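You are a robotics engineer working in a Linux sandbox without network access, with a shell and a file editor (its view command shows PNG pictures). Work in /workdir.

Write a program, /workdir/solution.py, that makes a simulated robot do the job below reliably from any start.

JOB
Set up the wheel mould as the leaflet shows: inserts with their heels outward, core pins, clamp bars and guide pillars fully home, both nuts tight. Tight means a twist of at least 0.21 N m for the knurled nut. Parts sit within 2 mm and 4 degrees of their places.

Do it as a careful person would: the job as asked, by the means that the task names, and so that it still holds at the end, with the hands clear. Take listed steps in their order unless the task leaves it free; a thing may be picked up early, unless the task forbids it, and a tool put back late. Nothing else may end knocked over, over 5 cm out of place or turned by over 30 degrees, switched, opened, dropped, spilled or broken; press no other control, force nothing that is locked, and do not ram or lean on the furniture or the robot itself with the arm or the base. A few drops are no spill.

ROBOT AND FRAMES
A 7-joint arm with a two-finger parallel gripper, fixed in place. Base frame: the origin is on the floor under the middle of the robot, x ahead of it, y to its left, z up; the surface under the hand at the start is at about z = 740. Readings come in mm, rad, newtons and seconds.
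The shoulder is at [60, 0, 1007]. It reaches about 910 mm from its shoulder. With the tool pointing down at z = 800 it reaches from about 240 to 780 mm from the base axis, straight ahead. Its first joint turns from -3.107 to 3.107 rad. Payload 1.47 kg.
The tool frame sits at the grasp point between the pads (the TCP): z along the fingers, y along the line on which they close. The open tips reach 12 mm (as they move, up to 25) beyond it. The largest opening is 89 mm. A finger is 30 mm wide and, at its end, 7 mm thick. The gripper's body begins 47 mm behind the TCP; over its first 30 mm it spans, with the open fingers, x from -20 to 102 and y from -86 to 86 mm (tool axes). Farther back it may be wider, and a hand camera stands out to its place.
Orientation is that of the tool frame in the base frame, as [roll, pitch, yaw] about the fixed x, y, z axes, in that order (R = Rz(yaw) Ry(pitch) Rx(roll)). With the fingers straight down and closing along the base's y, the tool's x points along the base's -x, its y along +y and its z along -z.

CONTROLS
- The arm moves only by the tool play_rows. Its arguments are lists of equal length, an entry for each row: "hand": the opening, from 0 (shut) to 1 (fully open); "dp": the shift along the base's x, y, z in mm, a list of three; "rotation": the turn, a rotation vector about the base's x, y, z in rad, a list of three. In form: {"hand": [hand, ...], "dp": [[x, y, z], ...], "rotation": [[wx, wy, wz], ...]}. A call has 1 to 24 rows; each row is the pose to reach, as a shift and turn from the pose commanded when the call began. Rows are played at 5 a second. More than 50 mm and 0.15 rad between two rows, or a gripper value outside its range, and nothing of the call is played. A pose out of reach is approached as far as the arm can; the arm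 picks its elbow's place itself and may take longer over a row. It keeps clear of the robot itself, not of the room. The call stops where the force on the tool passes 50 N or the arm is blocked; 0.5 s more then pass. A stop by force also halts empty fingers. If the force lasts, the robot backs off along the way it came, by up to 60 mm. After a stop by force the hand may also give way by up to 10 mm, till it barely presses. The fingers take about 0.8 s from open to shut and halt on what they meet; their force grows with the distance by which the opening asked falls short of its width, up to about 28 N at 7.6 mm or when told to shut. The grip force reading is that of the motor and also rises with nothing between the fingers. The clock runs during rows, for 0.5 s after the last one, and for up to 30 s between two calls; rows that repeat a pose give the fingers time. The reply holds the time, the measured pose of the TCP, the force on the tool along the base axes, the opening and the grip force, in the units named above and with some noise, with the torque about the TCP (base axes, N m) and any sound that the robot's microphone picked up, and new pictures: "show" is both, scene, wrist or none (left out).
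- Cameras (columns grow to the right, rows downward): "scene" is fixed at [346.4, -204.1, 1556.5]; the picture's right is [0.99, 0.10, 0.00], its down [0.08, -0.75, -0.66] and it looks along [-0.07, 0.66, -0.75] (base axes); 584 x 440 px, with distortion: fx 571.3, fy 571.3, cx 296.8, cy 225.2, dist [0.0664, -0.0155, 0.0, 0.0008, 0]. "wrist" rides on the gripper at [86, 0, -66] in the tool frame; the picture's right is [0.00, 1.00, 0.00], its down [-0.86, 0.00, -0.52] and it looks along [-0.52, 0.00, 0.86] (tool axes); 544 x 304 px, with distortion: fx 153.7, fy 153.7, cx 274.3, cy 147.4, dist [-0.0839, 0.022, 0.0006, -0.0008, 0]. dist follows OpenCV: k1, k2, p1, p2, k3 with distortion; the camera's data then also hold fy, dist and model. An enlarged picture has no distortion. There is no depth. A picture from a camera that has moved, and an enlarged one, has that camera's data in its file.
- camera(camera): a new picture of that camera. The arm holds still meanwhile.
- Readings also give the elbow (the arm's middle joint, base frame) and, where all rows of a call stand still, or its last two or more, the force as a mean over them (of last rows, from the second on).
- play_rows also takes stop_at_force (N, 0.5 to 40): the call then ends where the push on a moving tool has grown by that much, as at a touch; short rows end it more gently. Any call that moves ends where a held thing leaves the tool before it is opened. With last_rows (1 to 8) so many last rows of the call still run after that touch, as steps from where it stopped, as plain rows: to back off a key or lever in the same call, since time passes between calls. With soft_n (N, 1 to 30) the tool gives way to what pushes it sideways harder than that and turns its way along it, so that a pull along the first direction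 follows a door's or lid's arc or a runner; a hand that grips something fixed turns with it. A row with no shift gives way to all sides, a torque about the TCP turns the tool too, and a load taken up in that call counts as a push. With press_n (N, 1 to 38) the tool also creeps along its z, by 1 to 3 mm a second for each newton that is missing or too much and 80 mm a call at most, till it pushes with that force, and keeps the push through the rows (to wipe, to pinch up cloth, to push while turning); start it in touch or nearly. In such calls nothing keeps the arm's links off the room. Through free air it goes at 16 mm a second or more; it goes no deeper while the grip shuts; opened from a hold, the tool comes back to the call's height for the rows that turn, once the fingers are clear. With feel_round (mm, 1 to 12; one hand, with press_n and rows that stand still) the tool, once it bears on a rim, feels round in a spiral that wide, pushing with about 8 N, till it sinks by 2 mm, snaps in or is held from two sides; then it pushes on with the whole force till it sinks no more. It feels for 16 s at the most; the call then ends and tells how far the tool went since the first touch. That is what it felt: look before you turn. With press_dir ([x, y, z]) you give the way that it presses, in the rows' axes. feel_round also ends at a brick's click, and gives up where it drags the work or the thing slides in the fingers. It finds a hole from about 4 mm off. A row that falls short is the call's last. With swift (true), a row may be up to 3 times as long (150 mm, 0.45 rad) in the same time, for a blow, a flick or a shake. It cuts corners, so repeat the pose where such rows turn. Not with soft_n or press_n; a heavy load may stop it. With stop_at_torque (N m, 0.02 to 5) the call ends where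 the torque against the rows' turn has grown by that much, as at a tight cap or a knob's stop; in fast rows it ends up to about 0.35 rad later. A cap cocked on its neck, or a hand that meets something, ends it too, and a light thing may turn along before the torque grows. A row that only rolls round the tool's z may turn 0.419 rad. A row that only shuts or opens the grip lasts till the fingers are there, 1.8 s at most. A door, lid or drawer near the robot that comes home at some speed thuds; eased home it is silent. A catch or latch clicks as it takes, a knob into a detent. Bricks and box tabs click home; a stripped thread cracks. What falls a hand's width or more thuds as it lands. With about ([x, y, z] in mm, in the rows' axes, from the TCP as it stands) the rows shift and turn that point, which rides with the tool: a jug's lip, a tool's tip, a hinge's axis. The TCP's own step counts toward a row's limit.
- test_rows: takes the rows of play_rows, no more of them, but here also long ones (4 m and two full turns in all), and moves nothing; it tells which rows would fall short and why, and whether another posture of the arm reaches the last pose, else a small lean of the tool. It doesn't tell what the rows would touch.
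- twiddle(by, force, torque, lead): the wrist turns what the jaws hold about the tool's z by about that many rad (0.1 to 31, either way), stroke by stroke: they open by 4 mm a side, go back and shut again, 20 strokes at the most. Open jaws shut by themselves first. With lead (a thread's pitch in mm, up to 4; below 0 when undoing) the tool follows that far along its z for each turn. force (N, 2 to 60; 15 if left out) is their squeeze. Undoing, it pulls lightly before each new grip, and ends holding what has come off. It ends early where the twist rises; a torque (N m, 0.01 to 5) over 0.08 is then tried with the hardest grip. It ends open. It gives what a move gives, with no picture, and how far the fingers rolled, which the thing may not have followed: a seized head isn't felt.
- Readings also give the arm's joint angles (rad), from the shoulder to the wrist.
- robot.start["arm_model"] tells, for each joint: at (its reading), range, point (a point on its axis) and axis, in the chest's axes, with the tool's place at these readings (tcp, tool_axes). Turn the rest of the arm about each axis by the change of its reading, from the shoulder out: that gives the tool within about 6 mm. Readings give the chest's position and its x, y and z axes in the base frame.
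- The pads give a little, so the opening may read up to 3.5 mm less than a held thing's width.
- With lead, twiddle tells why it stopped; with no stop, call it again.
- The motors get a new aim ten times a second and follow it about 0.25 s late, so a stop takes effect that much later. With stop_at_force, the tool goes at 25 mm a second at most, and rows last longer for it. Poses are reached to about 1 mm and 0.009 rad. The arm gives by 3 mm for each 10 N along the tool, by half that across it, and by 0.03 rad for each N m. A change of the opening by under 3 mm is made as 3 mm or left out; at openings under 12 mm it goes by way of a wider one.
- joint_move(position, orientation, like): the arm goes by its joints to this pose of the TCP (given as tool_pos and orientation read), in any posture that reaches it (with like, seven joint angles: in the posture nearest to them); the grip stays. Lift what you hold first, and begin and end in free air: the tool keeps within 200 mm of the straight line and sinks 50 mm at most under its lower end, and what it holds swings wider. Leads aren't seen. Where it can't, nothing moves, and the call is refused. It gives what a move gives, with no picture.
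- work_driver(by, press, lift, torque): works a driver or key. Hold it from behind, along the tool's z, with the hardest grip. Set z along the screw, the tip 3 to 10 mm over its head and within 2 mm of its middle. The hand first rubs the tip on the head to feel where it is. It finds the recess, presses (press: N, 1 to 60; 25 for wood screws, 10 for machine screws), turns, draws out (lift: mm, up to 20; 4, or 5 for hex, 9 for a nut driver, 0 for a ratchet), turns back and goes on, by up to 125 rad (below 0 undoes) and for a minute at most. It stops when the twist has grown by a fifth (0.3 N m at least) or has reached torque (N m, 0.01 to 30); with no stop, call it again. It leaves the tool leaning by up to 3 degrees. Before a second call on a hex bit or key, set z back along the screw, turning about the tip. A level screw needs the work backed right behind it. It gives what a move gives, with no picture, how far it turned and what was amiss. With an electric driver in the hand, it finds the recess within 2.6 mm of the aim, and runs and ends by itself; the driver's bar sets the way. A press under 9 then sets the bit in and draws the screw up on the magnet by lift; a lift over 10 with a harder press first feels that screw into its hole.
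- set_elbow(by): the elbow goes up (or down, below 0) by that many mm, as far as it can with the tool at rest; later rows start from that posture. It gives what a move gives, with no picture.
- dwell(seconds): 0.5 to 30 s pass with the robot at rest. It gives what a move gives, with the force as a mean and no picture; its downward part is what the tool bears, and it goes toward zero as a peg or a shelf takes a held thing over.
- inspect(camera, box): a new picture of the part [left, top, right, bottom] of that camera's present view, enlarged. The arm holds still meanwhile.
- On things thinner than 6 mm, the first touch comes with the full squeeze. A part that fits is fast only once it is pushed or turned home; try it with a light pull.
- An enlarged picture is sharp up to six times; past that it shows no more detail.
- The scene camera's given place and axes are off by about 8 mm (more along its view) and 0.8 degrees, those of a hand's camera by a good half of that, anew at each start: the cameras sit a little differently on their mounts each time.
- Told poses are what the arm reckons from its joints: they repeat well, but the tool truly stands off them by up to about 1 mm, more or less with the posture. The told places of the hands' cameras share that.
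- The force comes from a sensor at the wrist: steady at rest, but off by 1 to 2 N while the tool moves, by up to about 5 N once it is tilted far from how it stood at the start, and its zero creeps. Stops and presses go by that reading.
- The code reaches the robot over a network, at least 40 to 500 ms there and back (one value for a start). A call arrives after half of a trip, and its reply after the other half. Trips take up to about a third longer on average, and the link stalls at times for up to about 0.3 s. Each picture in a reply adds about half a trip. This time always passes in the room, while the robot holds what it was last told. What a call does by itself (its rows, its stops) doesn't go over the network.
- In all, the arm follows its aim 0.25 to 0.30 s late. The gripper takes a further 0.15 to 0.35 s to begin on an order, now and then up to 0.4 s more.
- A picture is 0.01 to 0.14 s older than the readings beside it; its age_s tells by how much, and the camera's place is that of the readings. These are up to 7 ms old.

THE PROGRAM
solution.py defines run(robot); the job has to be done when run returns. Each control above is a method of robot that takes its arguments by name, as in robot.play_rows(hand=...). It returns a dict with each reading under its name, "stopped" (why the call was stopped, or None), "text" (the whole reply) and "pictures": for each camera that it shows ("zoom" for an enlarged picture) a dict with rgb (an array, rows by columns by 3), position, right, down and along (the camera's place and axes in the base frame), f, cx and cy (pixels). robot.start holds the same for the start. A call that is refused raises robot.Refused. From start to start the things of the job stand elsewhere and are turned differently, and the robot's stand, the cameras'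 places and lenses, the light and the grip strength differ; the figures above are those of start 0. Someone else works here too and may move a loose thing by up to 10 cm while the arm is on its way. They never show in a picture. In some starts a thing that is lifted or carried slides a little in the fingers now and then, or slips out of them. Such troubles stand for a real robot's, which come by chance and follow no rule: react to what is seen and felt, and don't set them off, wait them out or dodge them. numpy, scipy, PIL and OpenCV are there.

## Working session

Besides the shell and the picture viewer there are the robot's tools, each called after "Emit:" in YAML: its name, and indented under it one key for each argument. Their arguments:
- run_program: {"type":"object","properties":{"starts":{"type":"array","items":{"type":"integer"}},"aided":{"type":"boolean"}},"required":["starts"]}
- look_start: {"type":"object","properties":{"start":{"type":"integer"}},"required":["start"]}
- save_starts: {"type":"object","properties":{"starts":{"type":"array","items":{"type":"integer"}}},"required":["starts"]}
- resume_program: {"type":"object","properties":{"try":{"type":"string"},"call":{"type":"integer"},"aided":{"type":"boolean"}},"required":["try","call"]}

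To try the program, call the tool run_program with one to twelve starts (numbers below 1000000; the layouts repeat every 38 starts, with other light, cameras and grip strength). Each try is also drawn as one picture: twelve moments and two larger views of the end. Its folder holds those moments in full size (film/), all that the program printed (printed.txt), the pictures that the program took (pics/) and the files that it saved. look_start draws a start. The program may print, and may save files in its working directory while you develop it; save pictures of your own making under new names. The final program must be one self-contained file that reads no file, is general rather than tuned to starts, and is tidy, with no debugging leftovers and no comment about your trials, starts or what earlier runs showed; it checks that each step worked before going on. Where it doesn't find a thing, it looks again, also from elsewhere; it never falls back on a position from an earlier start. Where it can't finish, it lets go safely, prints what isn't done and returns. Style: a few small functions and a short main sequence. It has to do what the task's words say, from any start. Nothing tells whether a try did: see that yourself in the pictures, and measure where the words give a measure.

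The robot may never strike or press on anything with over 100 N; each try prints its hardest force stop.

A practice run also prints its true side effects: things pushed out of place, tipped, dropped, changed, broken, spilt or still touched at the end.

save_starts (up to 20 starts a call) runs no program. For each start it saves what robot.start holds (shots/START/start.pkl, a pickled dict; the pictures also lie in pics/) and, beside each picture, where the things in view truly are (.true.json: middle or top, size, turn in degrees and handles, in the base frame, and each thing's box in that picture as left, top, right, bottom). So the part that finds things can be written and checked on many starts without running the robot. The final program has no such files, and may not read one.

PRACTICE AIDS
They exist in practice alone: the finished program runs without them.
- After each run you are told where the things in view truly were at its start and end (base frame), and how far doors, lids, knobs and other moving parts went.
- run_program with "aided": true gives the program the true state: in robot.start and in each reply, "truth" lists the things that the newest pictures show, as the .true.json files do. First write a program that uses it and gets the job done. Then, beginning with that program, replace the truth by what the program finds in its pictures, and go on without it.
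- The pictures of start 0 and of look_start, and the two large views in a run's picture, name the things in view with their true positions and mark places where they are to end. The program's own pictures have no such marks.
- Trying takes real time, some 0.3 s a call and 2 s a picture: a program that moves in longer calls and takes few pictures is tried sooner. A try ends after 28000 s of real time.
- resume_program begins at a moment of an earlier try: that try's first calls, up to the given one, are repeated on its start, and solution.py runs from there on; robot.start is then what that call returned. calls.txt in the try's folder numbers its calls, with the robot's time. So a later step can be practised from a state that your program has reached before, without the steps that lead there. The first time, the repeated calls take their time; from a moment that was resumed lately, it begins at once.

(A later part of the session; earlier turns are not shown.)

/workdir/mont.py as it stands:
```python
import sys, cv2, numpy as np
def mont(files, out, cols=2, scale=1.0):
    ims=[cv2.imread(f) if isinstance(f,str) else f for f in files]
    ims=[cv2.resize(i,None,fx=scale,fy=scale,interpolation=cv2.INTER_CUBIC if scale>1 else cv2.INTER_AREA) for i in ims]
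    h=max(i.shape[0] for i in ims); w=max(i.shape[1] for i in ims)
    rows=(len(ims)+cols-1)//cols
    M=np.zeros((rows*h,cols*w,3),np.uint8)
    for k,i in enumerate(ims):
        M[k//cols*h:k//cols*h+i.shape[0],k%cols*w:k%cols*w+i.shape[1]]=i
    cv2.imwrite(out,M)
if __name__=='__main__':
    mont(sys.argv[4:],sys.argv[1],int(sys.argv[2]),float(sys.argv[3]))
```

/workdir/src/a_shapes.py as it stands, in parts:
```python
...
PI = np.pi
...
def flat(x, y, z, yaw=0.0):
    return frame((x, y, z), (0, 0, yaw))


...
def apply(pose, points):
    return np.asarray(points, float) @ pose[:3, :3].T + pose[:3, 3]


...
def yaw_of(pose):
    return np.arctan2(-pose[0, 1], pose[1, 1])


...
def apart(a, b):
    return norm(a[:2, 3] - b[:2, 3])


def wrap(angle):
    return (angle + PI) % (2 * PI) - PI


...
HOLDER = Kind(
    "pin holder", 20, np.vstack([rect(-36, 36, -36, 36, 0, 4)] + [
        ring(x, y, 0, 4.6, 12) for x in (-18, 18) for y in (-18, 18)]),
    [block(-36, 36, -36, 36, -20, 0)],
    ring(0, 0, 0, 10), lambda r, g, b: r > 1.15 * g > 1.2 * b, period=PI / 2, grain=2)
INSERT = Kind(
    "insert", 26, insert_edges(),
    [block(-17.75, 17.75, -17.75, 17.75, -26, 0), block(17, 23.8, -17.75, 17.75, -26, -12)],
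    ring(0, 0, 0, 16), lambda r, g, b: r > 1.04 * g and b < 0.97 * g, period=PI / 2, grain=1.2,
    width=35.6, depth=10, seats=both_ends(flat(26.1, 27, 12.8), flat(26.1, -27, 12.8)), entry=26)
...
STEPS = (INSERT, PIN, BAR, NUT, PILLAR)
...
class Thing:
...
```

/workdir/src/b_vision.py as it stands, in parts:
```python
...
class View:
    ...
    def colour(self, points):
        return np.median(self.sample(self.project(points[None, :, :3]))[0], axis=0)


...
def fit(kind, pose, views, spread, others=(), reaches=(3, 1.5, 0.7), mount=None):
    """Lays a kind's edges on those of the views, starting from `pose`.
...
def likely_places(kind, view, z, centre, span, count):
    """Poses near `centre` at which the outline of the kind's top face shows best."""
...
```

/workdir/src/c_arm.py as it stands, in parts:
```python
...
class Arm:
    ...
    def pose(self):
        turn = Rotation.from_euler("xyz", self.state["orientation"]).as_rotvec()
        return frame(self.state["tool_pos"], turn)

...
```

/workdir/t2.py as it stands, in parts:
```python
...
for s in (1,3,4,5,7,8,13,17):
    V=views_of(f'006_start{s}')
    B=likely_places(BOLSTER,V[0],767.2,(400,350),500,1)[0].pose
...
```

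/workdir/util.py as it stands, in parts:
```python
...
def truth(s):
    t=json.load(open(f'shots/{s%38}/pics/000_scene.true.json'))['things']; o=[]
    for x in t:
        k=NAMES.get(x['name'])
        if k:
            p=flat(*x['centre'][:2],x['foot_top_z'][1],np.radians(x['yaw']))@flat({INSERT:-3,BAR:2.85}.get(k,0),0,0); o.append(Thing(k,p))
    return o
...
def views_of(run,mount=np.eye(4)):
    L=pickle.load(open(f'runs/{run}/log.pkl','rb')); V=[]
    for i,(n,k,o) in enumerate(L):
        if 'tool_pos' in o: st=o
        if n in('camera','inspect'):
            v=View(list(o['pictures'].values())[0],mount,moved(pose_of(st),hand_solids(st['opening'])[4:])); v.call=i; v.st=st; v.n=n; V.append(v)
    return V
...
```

View /workdir/v/a.png

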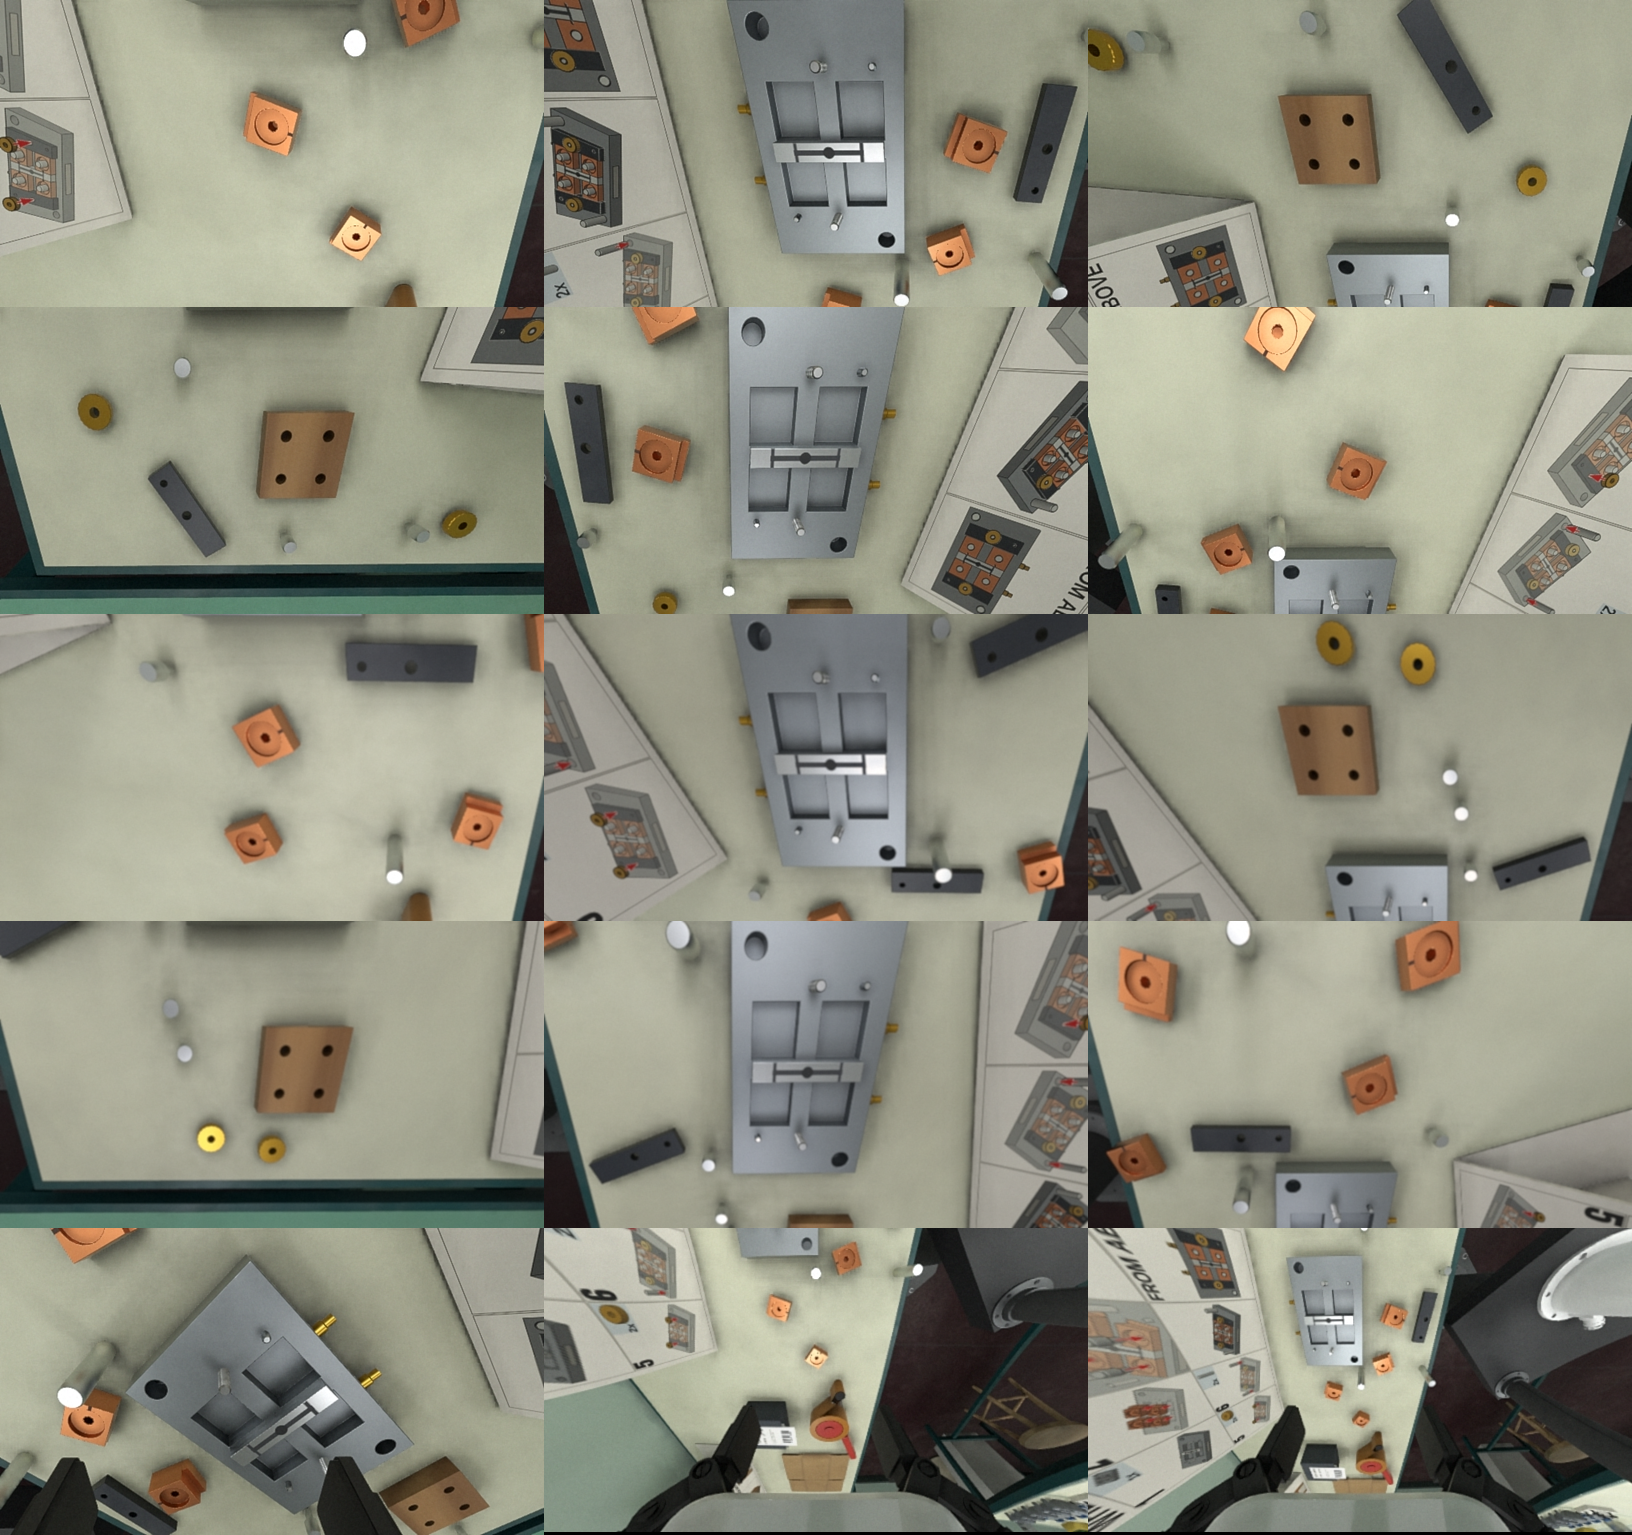

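```bash
cd /workdir; cat > t3.py <<'E'
from util import *
C=pickle.load(open('cal.pkl','rb'))
rows=[]
for s in (1,3,4,5,7,8,13,17):
    V=views_of(f'006_start{s}',C[s][1])[6::2]; T=truth(s); B=C[s][0]
    if not any(t.kind is HOLDER for t in T): T.append(Thing(HOLDER,B@flat(205,40.5,-7)))
    bench=np.median(np.vstack([v.rgb.reshape(-1,3) for v in V]),axis=0); t0=time.time()
    for vi,v in enumerate(V):
        c=v.pose[:3,3]+v.pose[:3,2]*330
        for k in STEPS+(HOLDER,):
            for g in likely_places(k,v,740+k.height,c,270,10):
                col=v.colour(apply(g.pose,k.patch[:,:3]))/bench
                if not k.colour(*col) and not any(t.kind is k and apart(t.pose,g.pose)<4 for t in T): continue
                f=max((fit(k,g.pose@flat(0,0,0,a),[v],(2,2,0,0,0,.05 if k.period else 0),reaches=(2,1)) for a in (np.arange(4)*PI/2 if k is INSERT else [0])),key=lambda t:t.score)
                z=fit(k,f.pose,[v],(30,30,30,0,0,0),reaches=(1,1)).pose[2,3]-f.pose[2,3]
                m=[t for t in T if t.kind is k and apart(t.pose,f.pose)<4]
                rows.append((s,vi,k.name,bool(m),g.score,f.score,z,col,k.colour(*col),(inv(B)@f.pose)[:2,3],np.degrees(wrap(yaw_of(f.pose)-yaw_of(m[0].pose))) if m and k.period else 0,T.index(m[0]) if m else -1))
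    print(s,bench,time.time()-t0,[ (i,t.kind.name) for i,t in enumerate(T) if not any(r[0]==s and r[-1]==i for r in rows)])
pickle.dump(rows,open('rows.pkl','wb'))
for k in STEPS+(HOLDER,):
    tp=[r for r in rows if r[2]==k.name and r[3]]; fp=[r for r in rows if r[2]==k.name and not r[3]]
    q=lambda a:np.percentile(a,[0,5,25,50,95,100])
    print(k.name,len(tp),len(fp),'\n tp coarse',q([r[4] for r in tp]),'fit',q([r[5] for r in tp]),'z',q([r[6] for r in tp]),'yaw',q([abs(r[10]) for r in tp]),'\n g',q([r[7][1] for r in tp]),'r/g',q([r[7][0]/r[7][1] for r in tp]),'b/g',q([r[7][2]/r[7][1] for r in tp]),'colour fails',sum(not r[8] for r in tp))
    for r in sorted(fp,key=lambda r:-r[4]*r[5])[:6]: print('   FP',r[:2],np.round(r[4:7],2),r[7],r[9])
E
OMP_NUM_THREADS=1 python3 t3.py
```

```text
1 [133. 138. 125.] 12.719243049621582 [(3, 'core pin')]
3 [146. 155. 141.] 12.060160636901855 []
4 [153. 157. 136.] 12.723037242889404 []
5 [160. 162. 142.] 12.489478826522827 []
7 [145. 152. 138.] 13.298532962799072 []
8 [149. 155. 138.] 13.036458969116211 []
13 [157. 163. 143.] 12.456071615219116 []
17 [159. 159. 143.] 12.119548559188843 []
insert 71 76 
 tp coarse [0.32 0.41 0.64 0.7  0.8  0.83] fit [0.38 0.82 0.89 0.94 0.99 1.  ] z [-3.   -0.71  0.85  1.88  4.41  6.53] yaw [  0.01   0.03   0.21   0.34  45.19 179.86] 
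 g [0.47 0.53 0.61 0.72 1.08 1.28] r/g [1.19 1.47 1.55 1.57 1.62 1.66] b/g [0.69 0.71 0.72 0.74 0.78 0.83] colour fails 0
   FP (7, 2) [ 0.54  0.43 -5.22] [0.86 0.81 0.66] [  65.05 -131.36]
   FP (4, 3) [0.64 0.35 2.01] [0.8  0.76 0.69] [290.04  93.63]
   FP (7, 1) [ 0.32  0.67 -6.22] [0.73 0.66 0.63] [-104.78  229.34]
   FP (4, 2) [0.4  0.53 5.23] [0.46 0.34 0.3 ] [124.02 240.95]
   FP (13, 1) [0.59 0.35 7.08] [0.75 0.68 0.61] [-23.82 116.48]
   FP (8, 2) [ 0.36  0.55 -0.15] [0.49 0.37 0.35] [116.19 260.66]
core pin 70 119 
 tp coarse [0.5  0.53 0.64 0.81 0.99 0.99] fit [0.72 0.82 0.88 1.   1.   1.  ] z [-17.9  -16.24  -9.58  -5.83   3.45  14.11] yaw [0. 0. 0. 0. 0. 0.] 
 g [0.63 0.75 0.84 0.97 1.61 1.68] r/g [0.95 0.97 0.97 0.98 1.04 1.05] b/g [1.08 1.08 1.1  1.12 1.15 1.16] colour fails 0
   FP (13, 4) [ 0.76  0.75 -1.46] [0.68 0.69 0.77] [-58.75   2.39]
   FP (3, 1) [  0.8    0.65 -12.02] [0.69 0.71 0.69] [-90.53 113.27]
   FP (7, 2) [0.62 0.78 6.57] [0.71 0.72 0.71] [143.65 -75.94]
   FP (7, 5) [ 0.56  0.85 -1.95] [0.76 0.69 0.71] [-83.87 250.46]
   FP (13, 5) [ 0.53  0.88 -4.5 ] [0.63 0.63 0.67] [-86.77 281.41]
   FP (13, 4) [  0.6    0.78 -17.81] [0.69 0.69 0.68] [140.26 -46.57]
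clamp bar 41 204 
 tp coarse [0.56 0.59 0.81 0.88 0.92 0.93] fit [0.51 0.71 0.84 0.9  1.   1.  ] z [-6.31 -4.67 -1.21 -0.24  1.75  2.98] yaw [0.   0.04 0.09 0.22 0.55 0.82] 
 g [0.3  0.31 0.35 0.38 0.5  0.52] r/g [0.93 0.93 0.95 0.96 0.98 0.98] b/g [1.16 1.17 1.19 1.2  1.22 1.23] colour fails 0
   FP (4, 3) [ 0.56  0.64 -1.85] [0.66 0.53 0.58] [262.22 250.33]
   FP (5, 4) [ 0.53  0.66 -6.3 ] [0.52 0.49 0.52] [137.12 221.05]
   FP (5, 4) [ 0.52  0.64 -0.12] [0.68 0.62 0.67] [ 95.95 189.57]
   FP (5, 2) [0.49 0.63 1.99] [0.58 0.51 0.53] [ 57.79 188.34]
   FP (5, 4) [ 0.47  0.63 -7.66] [0.64 0.55 0.57] [108.87 223.62]
   FP (4, 1) [ 0.56  0.53 -5.63] [0.53 0.56 0.65] [-5.59  6.08]
knurled nut 36 70 
 tp coarse [0.48 0.6  0.9  0.95 0.98 0.98] fit [0.65 0.66 0.83 0.87 1.   1.  ] z [-11.67 -11.08  -6.41  -4.32   8.17   8.45] yaw [0. 0. 0. 0. 0. 0.] 
 g [0.49 0.51 0.55 0.64 1.35 1.48] r/g [1.08 1.21 1.27 1.29 1.3  1.31] b/g [0.31 0.32 0.34 0.36 0.43 0.5 ] colour fails 0
   FP (7, 5) [0.88 1.   3.58] [1.67 1.12 0.88] [-278.43  -46.73]
   FP (7, 0) [0.77 0.97 2.36] [1.72 1.19 0.93] [-279.8   -46.32]
   FP (13, 2) [ 0.48  0.58 -3.47] [0.69 0.46 0.36] [132.17 231.87]
   FP (7, 1) [ 0.51  0.52 -6.34] [0.69 0.57 0.39] [ -64.65 -108.47]
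   FP (5, 2) [ 0.43  0.62 -2.82] [0.69 0.47 0.38] [ 83.36 185.29]
   FP (13, 3) [ 0.44  0.48 25.77] [0.93 0.72 0.57] [224.8   23.74]
guide pillar 33 153 
 tp coarse [0.54 0.64 0.74 0.83 0.99 0.99] fit [0.68 0.69 0.82 1.   1.   1.  ] z [-19.14 -15.55 -11.91  -3.19  10.31  14.29] yaw [0. 0. 0. 0. 0. 0.] 
 g [0.65 0.73 0.79 1.08 1.62 1.64] r/g [0.96 0.97 0.98 0.98 1.03 1.05] b/g [1.09 1.1  1.11 1.13 1.15 1.15] colour fails 0
   FP (8, 4) [ 0.94  0.62 14.73] [0.6  0.63 0.75] [-81.48 -46.75]
   FP (17, 4) [ 0.93  0.57 13.91] [0.61 0.64 0.75] [-81.07 -46.79]
   FP (13, 1) [ 0.66  0.75 -5.57] [0.61 0.62 0.61] [-67.95 -90.54]
   FP (4, 4) [ 0.89  0.55 16.8 ] [0.69 0.71 0.83] [-82.51 -46.25]
   FP (7, 0) [ 0.53  0.9  -2.24] [0.77 0.69 0.67] [-189.27  160.22]
   FP (5, 3) [ 0.6   0.75 -6.86] [1.04 1.04 1.18] [135.9  -62.75]
pin holder 16 89 
 tp coarse [0.87 0.87 0.88 0.89 0.92 0.93] fit [0.95 0.96 0.97 0.99 1.   1.  ] z [-1.38 -1.17 -1.02 -0.57  0.52  0.73] yaw [89.71 89.78 90.   90.07 90.15 90.17] 
 g [0.62 0.63 0.65 0.66 0.71 0.72] r/g [1.28 1.28 1.29 1.29 1.3  1.31] b/g [0.76 0.76 0.78 0.78 0.79 0.79] colour fails 0
   FP (13, 4) [0.32 0.71 0.76] [0.58 0.42 0.37] [ 81.9  277.38]
   FP (1, 4) [0.31 0.61 1.05] [0.65 0.45 0.38] [ 79.81 273.86]
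   FP (4, 2) [ 0.4   0.45 -1.18] [0.72 0.6  0.49] [205.3    3.73]
   FP (5, 2) [ 0.32  0.49 -3.85] [0.61 0.48 0.4 ] [ 51.26 203.17]
   FP (4, 3) [ 0.43  0.37 -3.76] [0.83 0.67 0.53] [204.72   3.51]
   FP (3, 3) [ 0.41  0.38 -0.95] [0.78 0.62 0.49] [204.85   4.85]
```

```bash
cd /workdir && ls && cat src/a_shapes.py
```

```text
D0.pkl
cal.pkl
dev.py
exp1.py
lay.py
lib0.py
m1.py
m2.py
m3.py
mont.py
pics
rows.pkl
runs
shots
solution.py
src
start0
t1.py
t2.py
t3.py
util.py
v
vis0.py
"""Sets up the wheel mould: inserts, core pins, clamp bars, nuts, guide pillars.

Lengths are in mm and poses are 4 x 4 matrices in the base frame. A part's own
frame has its origin on its top face, on the axis of its hole, with z up.
"""
from dataclasses import dataclass

import cv2
import numpy as np
from numpy.linalg import inv, norm
from scipy.spatial.transform import Rotation

PI = np.pi
UP = np.array([0.0, 0.0, 1.0])


# ---------------------------------------------------------------- geometry

def frame(at=(0, 0, 0), turn=(0, 0, 0)):
    pose = np.eye(4)
    pose[:3, :3] = Rotation.from_rotvec(turn).as_matrix()
    pose[:3, 3] = at
    return pose


def flat(x, y, z, yaw=0.0):
    return frame((x, y, z), (0, 0, yaw))


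def raised(pose, by):
    return flat(0, 0, by) @ pose


def apply(pose, points):
    return np.asarray(points, float) @ pose[:3, :3].T + pose[:3, 3]


def rotvec(pose):
    return Rotation.from_matrix(pose[:3, :3]).as_rotvec()


def yaw_of(pose):
    return np.arctan2(-pose[0, 1], pose[1, 1])


def tilt_of(pose):
    return np.arccos(np.clip(pose[2, 2], -1, 1))


def apart(a, b):
    return norm(a[:2, 3] - b[:2, 3])


def wrap(angle):
    return (angle + PI) % (2 * PI) - PI


def line(a, b, step=2.5):
    """Edge samples: rows of point and tangent."""
    a, b = np.array(a, float), np.array(b, float)
    count = max(2, int(norm(b - a) / step))
    share = (np.arange(count)[:, None] + 1) / (count + 1)
    return np.hstack([a + (b - a) * share, np.tile((b - a) / norm(b - a), (count, 1))])


def chain(corners, z, step=2.5):
    return np.vstack([line((*a, z), (*b, z), step) for a, b in zip(corners, corners[1:])])


def rect(x0, x1, y0, y1, z, step=2.5):
    return chain([(x0, y0), (x1, y0), (x1, y1), (x0, y1), (x0, y0)], z, step)


def ring(x, y, z, radius, count=24):
    t = np.arange(count) * 2 * PI / count
    cos, sin, nil = np.cos(t), np.sin(t), np.zeros(count)
    return np.stack([x + radius * cos, y + radius * sin, z + nil, -sin, cos, nil], 1)


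def block(x0, x1, y0, y1, z0, z1, corner=0.0):
    """A solid: its pose, its half sizes and the radius of its upright corners."""
    low, high = np.array([x0, y0, z0], float), np.array([x1, y1, z1], float)
    return frame((low + high) / 2), abs(high - low) / 2, corner


def post(x, y, radius, z0, z1):
    return block(x - radius, x + radius, y - radius, y + radius, z0, z1, radius)


def moved(pose, solids):
    return [(pose @ at, half, corner) for at, half, corner in solids]


def distance(solids, points):
    """Signed distance from each point to the nearest solid."""
    nearest = np.full(points.shape[:-1], 1e3)
    for at, half, corner in solids:
        out = abs((points - at[:3, 3]) @ at[:3, :3]) - half + (corner, corner, 0)
        x, y, z = out[..., 0], out[..., 1], out[..., 2]
        side = np.hypot(x.clip(0), y.clip(0)) + np.maximum(x, y).clip(None, 0) - corner
        nearest = np.minimum(
            nearest, np.hypot(side.clip(0), z.clip(0)) + np.maximum(side, z).clip(None, 0))
    return nearest


def skin(solids):
    """Points spread over the faces of block-shaped solids."""
    points = []
    for at, half, _ in solids:
        step = max(6, half.min() / 1.5)
        axes = [np.linspace(-h, h, int(2 * h / step) + 2) for h in half]
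        grid = np.stack(np.meshgrid(*axes), -1).reshape(-1, 3)
        points.append(apply(at, grid[(abs(grid) >= half - 1e-6).any(1)]))
    return np.vstack(points)


# ---------------------------------------------------------------- the things

@dataclass(eq=False)
class Kind:
    name: str
    height: float
    edges: np.ndarray       # those at z = 0 outline the top face
    solids: list
    patch: np.ndarray       # points of the top face at which the colour is read
    colour: callable        # test of red, green and blue, relative to the bench top
    period: float = 0.0     # turn after which the top face looks alike; 0 if round
    grain: float = 1.0      # mm per pixel of the search
    width: float = 0.0      # between the fingers
    depth: float = 0.0      # of the fingertips below the top face
    seats: tuple = ()       # poses in the bolster's frame
    entry: float = 0.0      # height over its seat at which the part first meets it


def both_ends(*seats):
    return tuple(flat(0, 0, 0, turn) @ seat for seat in seats for turn in (0, PI))


def bolster_edges():
    edges = [rect(-99.9, 99.9, -61.7, 61.7, 0, 5), rect(-7.7, 7.7, -44.9, 44.9, 12.8, 5),
             ring(0, 0, 12.8, 4.4, 12)]
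    for s in (1, -1):
        edges += [ring(85.1 * s, 44.2 * s, 0, 7.95), ring(60 * s, 0, 26.7, 2.85, 10)]
        edges += [chain([(10 * s, 8.4 * t), (50.5 * s, 8.4 * t), (50.5 * s, 45.6 * t),
                         (10 * s, 45.6 * t)], 0, 4) for t in (1, -1)]
    return np.vstack(edges)


def insert_edges():
    h = 17.75
    return np.vstack(
        [rect(-h, h, -h, h, 0), ring(0, 0, 0, 14.1, 36), ring(0, 0, -4.7, 4.05, 12),
         line((-17.5, 1.25, 0), (-14.3, 1.25, 0), 1), line((-17.5, -1.25, 0), (-14.3, -1.25, 0), 1),
         chain([(h, -h), (23.8, -h), (23.8, h), (h, h)], -12), rect(-h, 23.8, -h, h, -26, 5)])


def steel(r, g, b):
    return g > 0.45 and r < 1.2 * g and b > 0.97 * g


BOLSTER = Kind(
    "bolster", 27.2, bolster_edges(),
    [block(-100, 100, -61.7, 61.7, -27.2, 0), block(-7.7, 7.7, -45, 45, 0, 12.8),
     post(60, 0, 4, 0, 26.7), post(-60, 0, 4, 0, 26.7), post(60, -38, 3, 0, 9.5),
     post(-60, 38, 3, 0, 9.5)],
    rect(-90, 90, -55, 55, 0, 20), lambda r, g, b: g > 0.25 and b > g, period=PI, grain=2.5)
HOLDER = Kind(
    "pin holder", 20, np.vstack([rect(-36, 36, -36, 36, 0, 4)] + [
        ring(x, y, 0, 4.6, 12) for x in (-18, 18) for y in (-18, 18)]),
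    [block(-36, 36, -36, 36, -20, 0)],
    ring(0, 0, 0, 10), lambda r, g, b: r > 1.15 * g > 1.2 * b, period=PI / 2, grain=2)
INSERT = Kind(
    "insert", 26, insert_edges(),
    [block(-17.75, 17.75, -17.75, 17.75, -26, 0), block(17, 23.8, -17.75, 17.75, -26, -12)],
    ring(0, 0, 0, 16), lambda r, g, b: r > 1.04 * g and b < 0.97 * g, period=PI / 2, grain=1.2,
    width=35.6, depth=10, seats=both_ends(flat(26.1, 27, 12.8), flat(26.1, -27, 12.8)), entry=26)
PIN = Kind(
    "core pin", 30, ring(0, 0, 0, 6, 40),
    [post(0, 0, 7, -16, 0), post(0, 0, 4, -30, -16)],
    ring(0, 0, 0, 3), steel, grain=0.7,
    width=14, depth=9, seats=both_ends(flat(26.1, 27, 24.1), flat(26.1, -27, 24.1)), entry=14)
BAR = Kind(
    "clamp bar", 12, np.vstack([rect(-15.5, 9.8, -49.8, 49.8, 0, 4), ring(0, 0, 0, 4.7),
                                ring(0, -38, 0, 3.45, 20)]),
    [block(-15.5, 9.8, -49.8, 49.8, -12, 0)],
    rect(-11, -7, -40, 40, 0, 10), lambda r, g, b: g < 0.75 and b > 0.95 * g, period=2 * PI,
    grain=1.6, width=25.4, depth=6.5, seats=both_ends(flat(60, 0, 12.8)), entry=26)
NUT = Kind(
    "knurled nut", 14, np.vstack([ring(0, 0, 0, 13.45, 41), ring(0, 0, 0, 4.2, 30)]),
    [post(0, 0, 13.8, -14, 0)],
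    ring(0, 0, 0, 9), lambda r, g, b: b < 0.8 * g and r < 1.5 * g, grain=1,
    width=27.3, depth=9, seats=both_ends(flat(60, 0, 26.8)), entry=14)
PILLAR = Kind(
    "guide pillar", 70, ring(0, 0, 0, 6.9, 40),
    [post(0, 0, 8, -70, 0)],
    ring(0, 0, 0, 3.5), steel, grain=0.7,
    width=16, depth=22, seats=both_ends(flat(85.1, 44.2, 46)), entry=24)
STEPS = (INSERT, PIN, BAR, NUT, PILLAR)


@dataclass(eq=False)
class Thing:
    kind: Kind
    pose: np.ndarray
    score: float = 1.0      # share of its edges that the pictures bear out

    def solids(self):
        return moved(self.pose, self.kind.solids)


SHOULDER = np.array([60.0, 0.0, 1007.0])
CAMERA = np.array([[0, -0.8564, -0.5163, 86], [1, 0, 0, 0], [0, -0.5163, 0.8564, -66], [0, 0, 0, 1]])
FULL_OPENING = 88.8


def tip_length(opening):
    """How far the fingertips reach beyond the TCP; the fingers swing on 55 mm links."""
    return np.sqrt(55 ** 2 - (opening / 2 - 8.9) ** 2) - 30.2


def hand_solids(opening):
    tip, gap = tip_length(opening), opening / 2
    solids = [block(-22, 22, -50, 50, -77, -47), block(-40, 40, -60, 60, -150, -77),
              block(70, 104, -20, 20, -85, -47), block(-80, -40, -25, 25, -150, -90)]
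    for s in (1, -1):
        solids += [block(-15, 15, s * gap, s * (gap + 7), tip - 17, tip),
                   block(-15, 15, s * gap, s * (gap + 15), tip - 36, tip - 17),
                   block(-17, 17, s * gap, s * (gap + 26), tip - 52, tip - 36),
                   block(-17, 17, s * min(gap, 20), s * (gap + 44), -77, tip - 52)]
    return solids
```

```bash
cd /workdir && cat src/b_vision.py src/c_arm.py
```

```text
# ---------------------------------------------------------------- seeing

class View:
    """A picture and its camera. `mount` corrects the camera's told pose, `blind` hides."""

    def __init__(self, picture, mount=np.eye(4), blind=()):
        self.told = np.eye(4)
        self.told[:3] = np.transpose([picture[k] for k in ("right", "down", "along", "position")])
        self.pose, self.blind = self.told @ mount, list(blind)
        self.f, self.centre = picture["f"], np.array([picture["cx"], picture["cy"]])
        self.dist = picture.get("dist", (0, 0))
        self.rgb = picture["rgb"]
        self.image = cv2.GaussianBlur(self.rgb.astype(np.float32), (0, 0), 0.7)
        self.size = np.array(self.rgb.shape[1::-1])

    def project(self, points):
        local = (points - self.pose[:3, 3]) @ self.pose[:3, :3]
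        ray = local[..., :2] / local[..., 2:].clip(1)
        r2 = (ray ** 2).sum(-1, keepdims=True).clip(None, 4)
        return ray * (1 + self.dist[0] * r2 + self.dist[1] * r2 ** 2) * self.f + self.centre

    def inside(self, pixels):
        return ((pixels > 3) & (pixels < self.size - 4)).all(-1)

    def sample(self, pixels):
        return cv2.remap(self.image, pixels.clip(-9, 9999).astype(np.float32), None,
                         cv2.INTER_LINEAR, borderMode=cv2.BORDER_REPLICATE)

    def sees(self, points, solids=()):
        rays = self.pose[:3, 3] - points
        length = norm(rays, axis=1, keepdims=True)
        rays, shown = rays / length, self.inside(self.project(points))
        near = points[:, None] + rays[:, None] * np.geomspace(2, 70, 18)[:, None]
        far = points[:, None] + rays[:, None] * (length - np.arange(45, 150, 4)).clip(2)[..., None]
        return shown & (distance(solids, near).min(1) > -0.3) & (distance(self.blind, far).min(1) > 0)

    def edges_near(self, pixels, normals, reach):
        """Offset along each normal to the nearest clear edge, NaN where there is none."""
        steps = np.arange(-reach - 1.5, reach + 1.6, 0.5)
        across = pixels[:, None] + normals[:, None] * steps[:, None]
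        along = (normals[:, ::-1] * (1.5, -1.5))[:, None]
        profile = sum(self.sample(across + k * along) for k in (-1, 0, 1)) / 3
        slope = norm(profile[:, 2:] - profile[:, :-2], axis=2)
        before, here, after, steps = slope[:, :-2], slope[:, 1:-1], slope[:, 2:], steps[2:-2]
        peak = (here >= before) & (here > after) & (here > 3.5)
        merit = peak * np.sqrt(here.clip(None, 30)) * np.exp(-(steps / reach) ** 2)
        best = np.arange(len(pixels)), merit.argmax(1)
        bend = (before - 2 * here + after)[best].clip(None, -1e-6)
        return np.where(peak[best], steps[best[1]] + 0.25 * (before - after)[best] / bend, np.nan)

    def match(self, edges, pose, reach):
        """Pairs model edges with picture edges at most `reach` mm away."""
        points = apply(pose, edges[:, :3])
        pixels = self.project(points)
        tangents = self.project(points + 0.1 * edges[:, 3:] @ pose[:3, :3].T) - pixels
        normals = tangents[:, ::-1] * (1, -1) / norm(tangents, axis=1, keepdims=True).clip(1e-9)
        scale = self.f / norm(pose[:3, 3] - self.pose[:3, 3])
        return pixels, normals, self.edges_near(pixels, normals, max(2.0, reach * scale))

    def colour(self, points):
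        return np.median(self.sample(self.project(points[None, :, :3]))[0], axis=0)


def shifted(pose, by):
    return pose @ frame(by[:3], by[3:6])


def fit(kind, pose, views, spread, others=(), reaches=(3, 1.5, 0.7), mount=None):
    """Lays a kind's edges on those of the views, starting from `pose`.

    `spread` tells how far the pose may be off, as shifts and turns in its own axes. With
    `mount`, the spread of the camera's seat on the hand, the views' cameras are fitted too.
    """
    spread = np.concatenate([spread, () if mount is None else mount])
    cameras, x = [view.pose for view in views], np.zeros(len(spread))

    def place(x):
        if mount is not None:
            for view, camera in zip(views, cameras):
                view.pose = shifted(camera, (x * spread)[6:])
        return shifted(pose, x * spread)

    def misses(x):
        at = place(x)
        return np.concatenate([((view.project(apply(at, points)) - pixels) * normals).sum(1)
                               for view, points, pixels, normals in pairs])

    solids = moved(pose, kind.solids) + list(others)
    shown = [(view, kind.edges[view.sees(apply(pose, kind.edges[:, :3]), solids)]) for view in views]
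    total = sum(len(edges) for _, edges in shown)
    if total < 0.3 * len(kind.edges):
        return Thing(kind, pose, 0.0)
    for reach in reaches:
        pairs = []
        for view, edges in shown:
            if len(edges):
                pixels, normals, off = view.match(edges, place(x), reach)
                ok = ~np.isnan(off)
                pairs.append((view, edges[ok, :3], (pixels + normals * off[:, None])[ok], normals[ok]))
        slopes = np.stack([(misses(x + 1e-3 * e) - misses(x)) / 1e-3 for e in np.eye(len(x))], 1)
        miss = misses(x)
        if len(miss) < 8:
            return Thing(kind, pose, 0.0)
        for _ in range(8):
            noise = max(0.35, 1.5 * np.median(abs(miss)))
            weighted = slopes.T / (noise ** 2 + miss ** 2) / 4
            step = -np.linalg.solve(weighted @ slopes + np.eye(len(x)), weighted @ miss + x)
            x, miss = x + step, miss + slopes @ step
    tolerance = np.concatenate([
        np.full(len(points), max(0.8, 0.3 * view.f / norm(pose[:3, 3] - view.pose[:3, 3])))
        for view, points, _, _ in pairs])
    return Thing(kind, place(x), (abs(miss) < tolerance).sum() / total)


def edge_field(view, corner, shape, z, grain):
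    """The view's edge directions, as doubled angles, in a level plane."""
    rows, columns = np.indices(shape) * grain
    pixels = view.project(np.stack([corner[0] + columns, corner[1] + rows, z + 0 * rows], -1))
    image = cv2.GaussianBlur(view.sample(pixels), (0, 0), 0.7)
    slope = cv2.Sobel(image, cv2.CV_32F, 1, 0) + 1j * cv2.Sobel(image, cv2.CV_32F, 0, 1)
    field = (slope ** 2).sum(-1) * view.inside(pixels)
    return (field / (abs(field) + 30 ** 2)).astype(np.complex64)


def likely_places(kind, view, z, centre, span, count):
    """Poses near `centre` at which the outline of the kind's top face shows best."""
    grain, top = kind.grain, kind.edges[kind.edges[:, 2] == 0]
    corner, shape = np.array(centre[:2]) - span, (int(2 * span / grain),) * 2
    field = edge_field(view, corner, shape, z, grain)
    half = int(norm(top[:, :2], axis=1).max() / grain) + 2
    yaws = np.linspace(0, kind.period, max(1, int(kind.period * half / 2.5)), endpoint=False)
    best, best_yaw = np.zeros(shape, np.float32), np.zeros(shape)
    for yaw in yaws:
        spots = (top[:, 0] + 1j * top[:, 1]) * np.exp(1j * yaw) / grain
        kernel = np.zeros((2 * half + 1,) * 2, complex)
        np.add.at(kernel, (np.rint(spots.imag).astype(int) + half, np.rint(spots.real).astype(int) + half),
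                  -((top[:, 3] + 1j * top[:, 4]) * np.exp(1j * yaw)) ** 2 / len(top))
        score = sum(cv2.filter2D(part(field), -1, part(kernel), borderType=cv2.BORDER_CONSTANT)
                    for part in (np.real, np.imag))
        best_yaw[score > best] = yaw
        best = np.maximum(best, score)
    peaks = np.argwhere((best == cv2.dilate(best, np.ones((9, 9)))) & (best > 0.25))
    peaks = sorted(map(tuple, peaks), key=lambda peak: -best[peak])[:count]
    return [Thing(kind, flat(*(corner + np.array(peak[::-1]) * grain), z, best_yaw[peak]), best[peak])
            for peak in peaks]


# ---------------------------------------------------------------- moving

class Trouble(Exception):
    """A step did not work."""


def tool_at(x, y, z, heading, lean=0.0):
    """The tool pointing down with the camera toward `heading`; a lean raises the camera."""
    return flat(x, y, z, heading) @ frame(turn=(PI, 0, 0)) @ frame(turn=(0, lean, 0))


def bearing(pose):
    return np.arctan2(pose[1, 3] - SHOULDER[1], pose[0, 3] - SHOULDER[0])


def roll_of(pose):
    """The last joint's turn: 0 with the camera away from the robot, which it cannot face."""
    return wrap(yaw_of(pose) - PI - bearing(pose))


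def reachable(pose):
    offset = pose[:3, 3] - SHOULDER
    along = offset @ pose[:3, 2]
    wrist = np.hypot(along - 247, np.sqrt(offset @ offset - along ** 2) - 76)
    return wrist < 632 and norm(offset[:2]) > 215 and abs(roll_of(pose)) < 2.85


def within_reach(pose):
    """The pose, moved toward or away from the robot until it stands well in reach."""
    outward = np.array([np.cos(bearing(pose)), np.sin(bearing(pose)), 0])
    radius = (pose[:3, 3] - SHOULDER) @ outward
    longest = 76 + np.sqrt(615 ** 2 - (pose[2, 3] + 247 - SHOULDER[2]) ** 2)
    return frame(outward * (np.clip(radius, 270, longest) - radius)) @ pose


class Arm:
    def __init__(self, robot):
        self.robot, self.state = robot, robot.start
        self.aim, self.opening = self.pose, robot.start["opening"]
        self.lens = robot.start["pictures"]["wrist"]
        self.camera = inv(self.pose) @ View(self.lens).told
        self.mount = np.eye(4)

    @property
    def pose(self):
        turn = Rotation.from_euler("xyz", self.state["orientation"]).as_rotvec()
        return frame(self.state["tool_pos"], turn)

    def rows(self, poses):
        return dict(hand=[float(np.clip(self.opening / FULL_OPENING, 0, 1))] * len(poses),
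                    dp=[(pose[:3, 3] - self.aim[:3, 3]).tolist() for pose in poses],
                    rotation=[rotvec(pose @ inv(self.aim)).tolist() for pose in poses])

    def play(self, poses, **options):
        """Plays poses as rows; tells why the call stopped, if it did."""
        self.state = self.robot.play_rows(**self.rows(poses), **options)
        self.aim = poses[-1]
        if self.state["stopped"] or "press_n" in options:
            self.aim = self.pose
        elif norm(self.state["contact_force"]) < 6:
            error = inv(self.aim) @ self.pose
            share = 0.4 if norm(error[:3, 3]) < 1.2 else 1.0
            self.aim = self.aim @ frame(share * error[:3, 3], share * rotvec(error))
        return self.state["stopped"]

    def path(self, goal, step):
        """Poses on the straight way to the goal, turning as the last joint allows."""
        start, last_joint = self.aim, self.state["joint angles"][6]
        roll = wrap(roll_of(start) + last_joint) - last_joint
        turn = roll_of(goal) - roll + wrap(bearing(goal) - bearing(start))
        rest = rotvec(inv(start) @ flat(0, 0, 0, -turn) @ goal)
        shift = goal[:3, 3] - start[:3, 3]
        count = int(1.3 * max(norm(shift) / step, (abs(turn) + norm(rest)) / 0.145)) + 1
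        shares = np.arange(1, count + 1) / count
        shares -= 0.29 * np.sin(2 * PI * shares) / (2 * PI)
        poses = [flat(0, 0, 0, turn * s) @ start @ frame(turn=rest * s) for s in shares]
        for pose, s in zip(poses, shares):
            pose[:3, 3] = start[:3, 3] + shift * s
        return poses

    def move(self, *goals, step=45, **options):
        for goal in goals:
            poses = self.path(goal, step)
            for first in range(0, len(poses), 24):
                if stopped := self.play(poses[first:first + 24], **options):
                    return stopped
        return None

    def go(self, *goals, step=45):
        if stopped := self.move(*goals, step=step):
            raise Trouble(f"the arm was stopped on its way: {stopped}")

    def grip(self, opening):
        self.opening = opening
        self.play([self.aim] * 2)

    def touch(self, depth, force=4):
        """Goes down by at most `depth`; tells whether something was met."""
        return bool(self.move(raised(self.aim, -depth), step=2.5, stop_at_force=force))

    def look(self, points=None):
        """A wrist picture, enlarged so that it just takes in the points."""
        blind = moved(self.pose, hand_solids(self.state["opening"])[4:])
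        if points is None:
            return View(self.robot.camera(camera="wrist")["pictures"]["wrist"], self.mount, blind)
        whole = View(self.lens)
        whole.pose = self.pose @ self.camera @ self.mount
        pixels = whole.project(np.asarray(points))
        half = np.maximum(np.ptp(pixels, axis=0) / whole.size, 1 / 6).max().clip(0, 1) * whole.size / 2
        middle = ((pixels.min(0) + pixels.max(0)) / 2).clip(half, whole.size - half)
        box = np.concatenate([middle - half, middle + half]).round().astype(int).tolist()
        return View(self.robot.inspect(camera="wrist", box=box)["pictures"]["zoom"], self.mount, blind)


def around(pose, x, y=None, z=(0,)):
    """The corners of a box about a pose."""
    y = x if y is None else y
    return apply(pose, [(a, b, c) for a in (-x, x) for b in (-y, y) for c in z])
```

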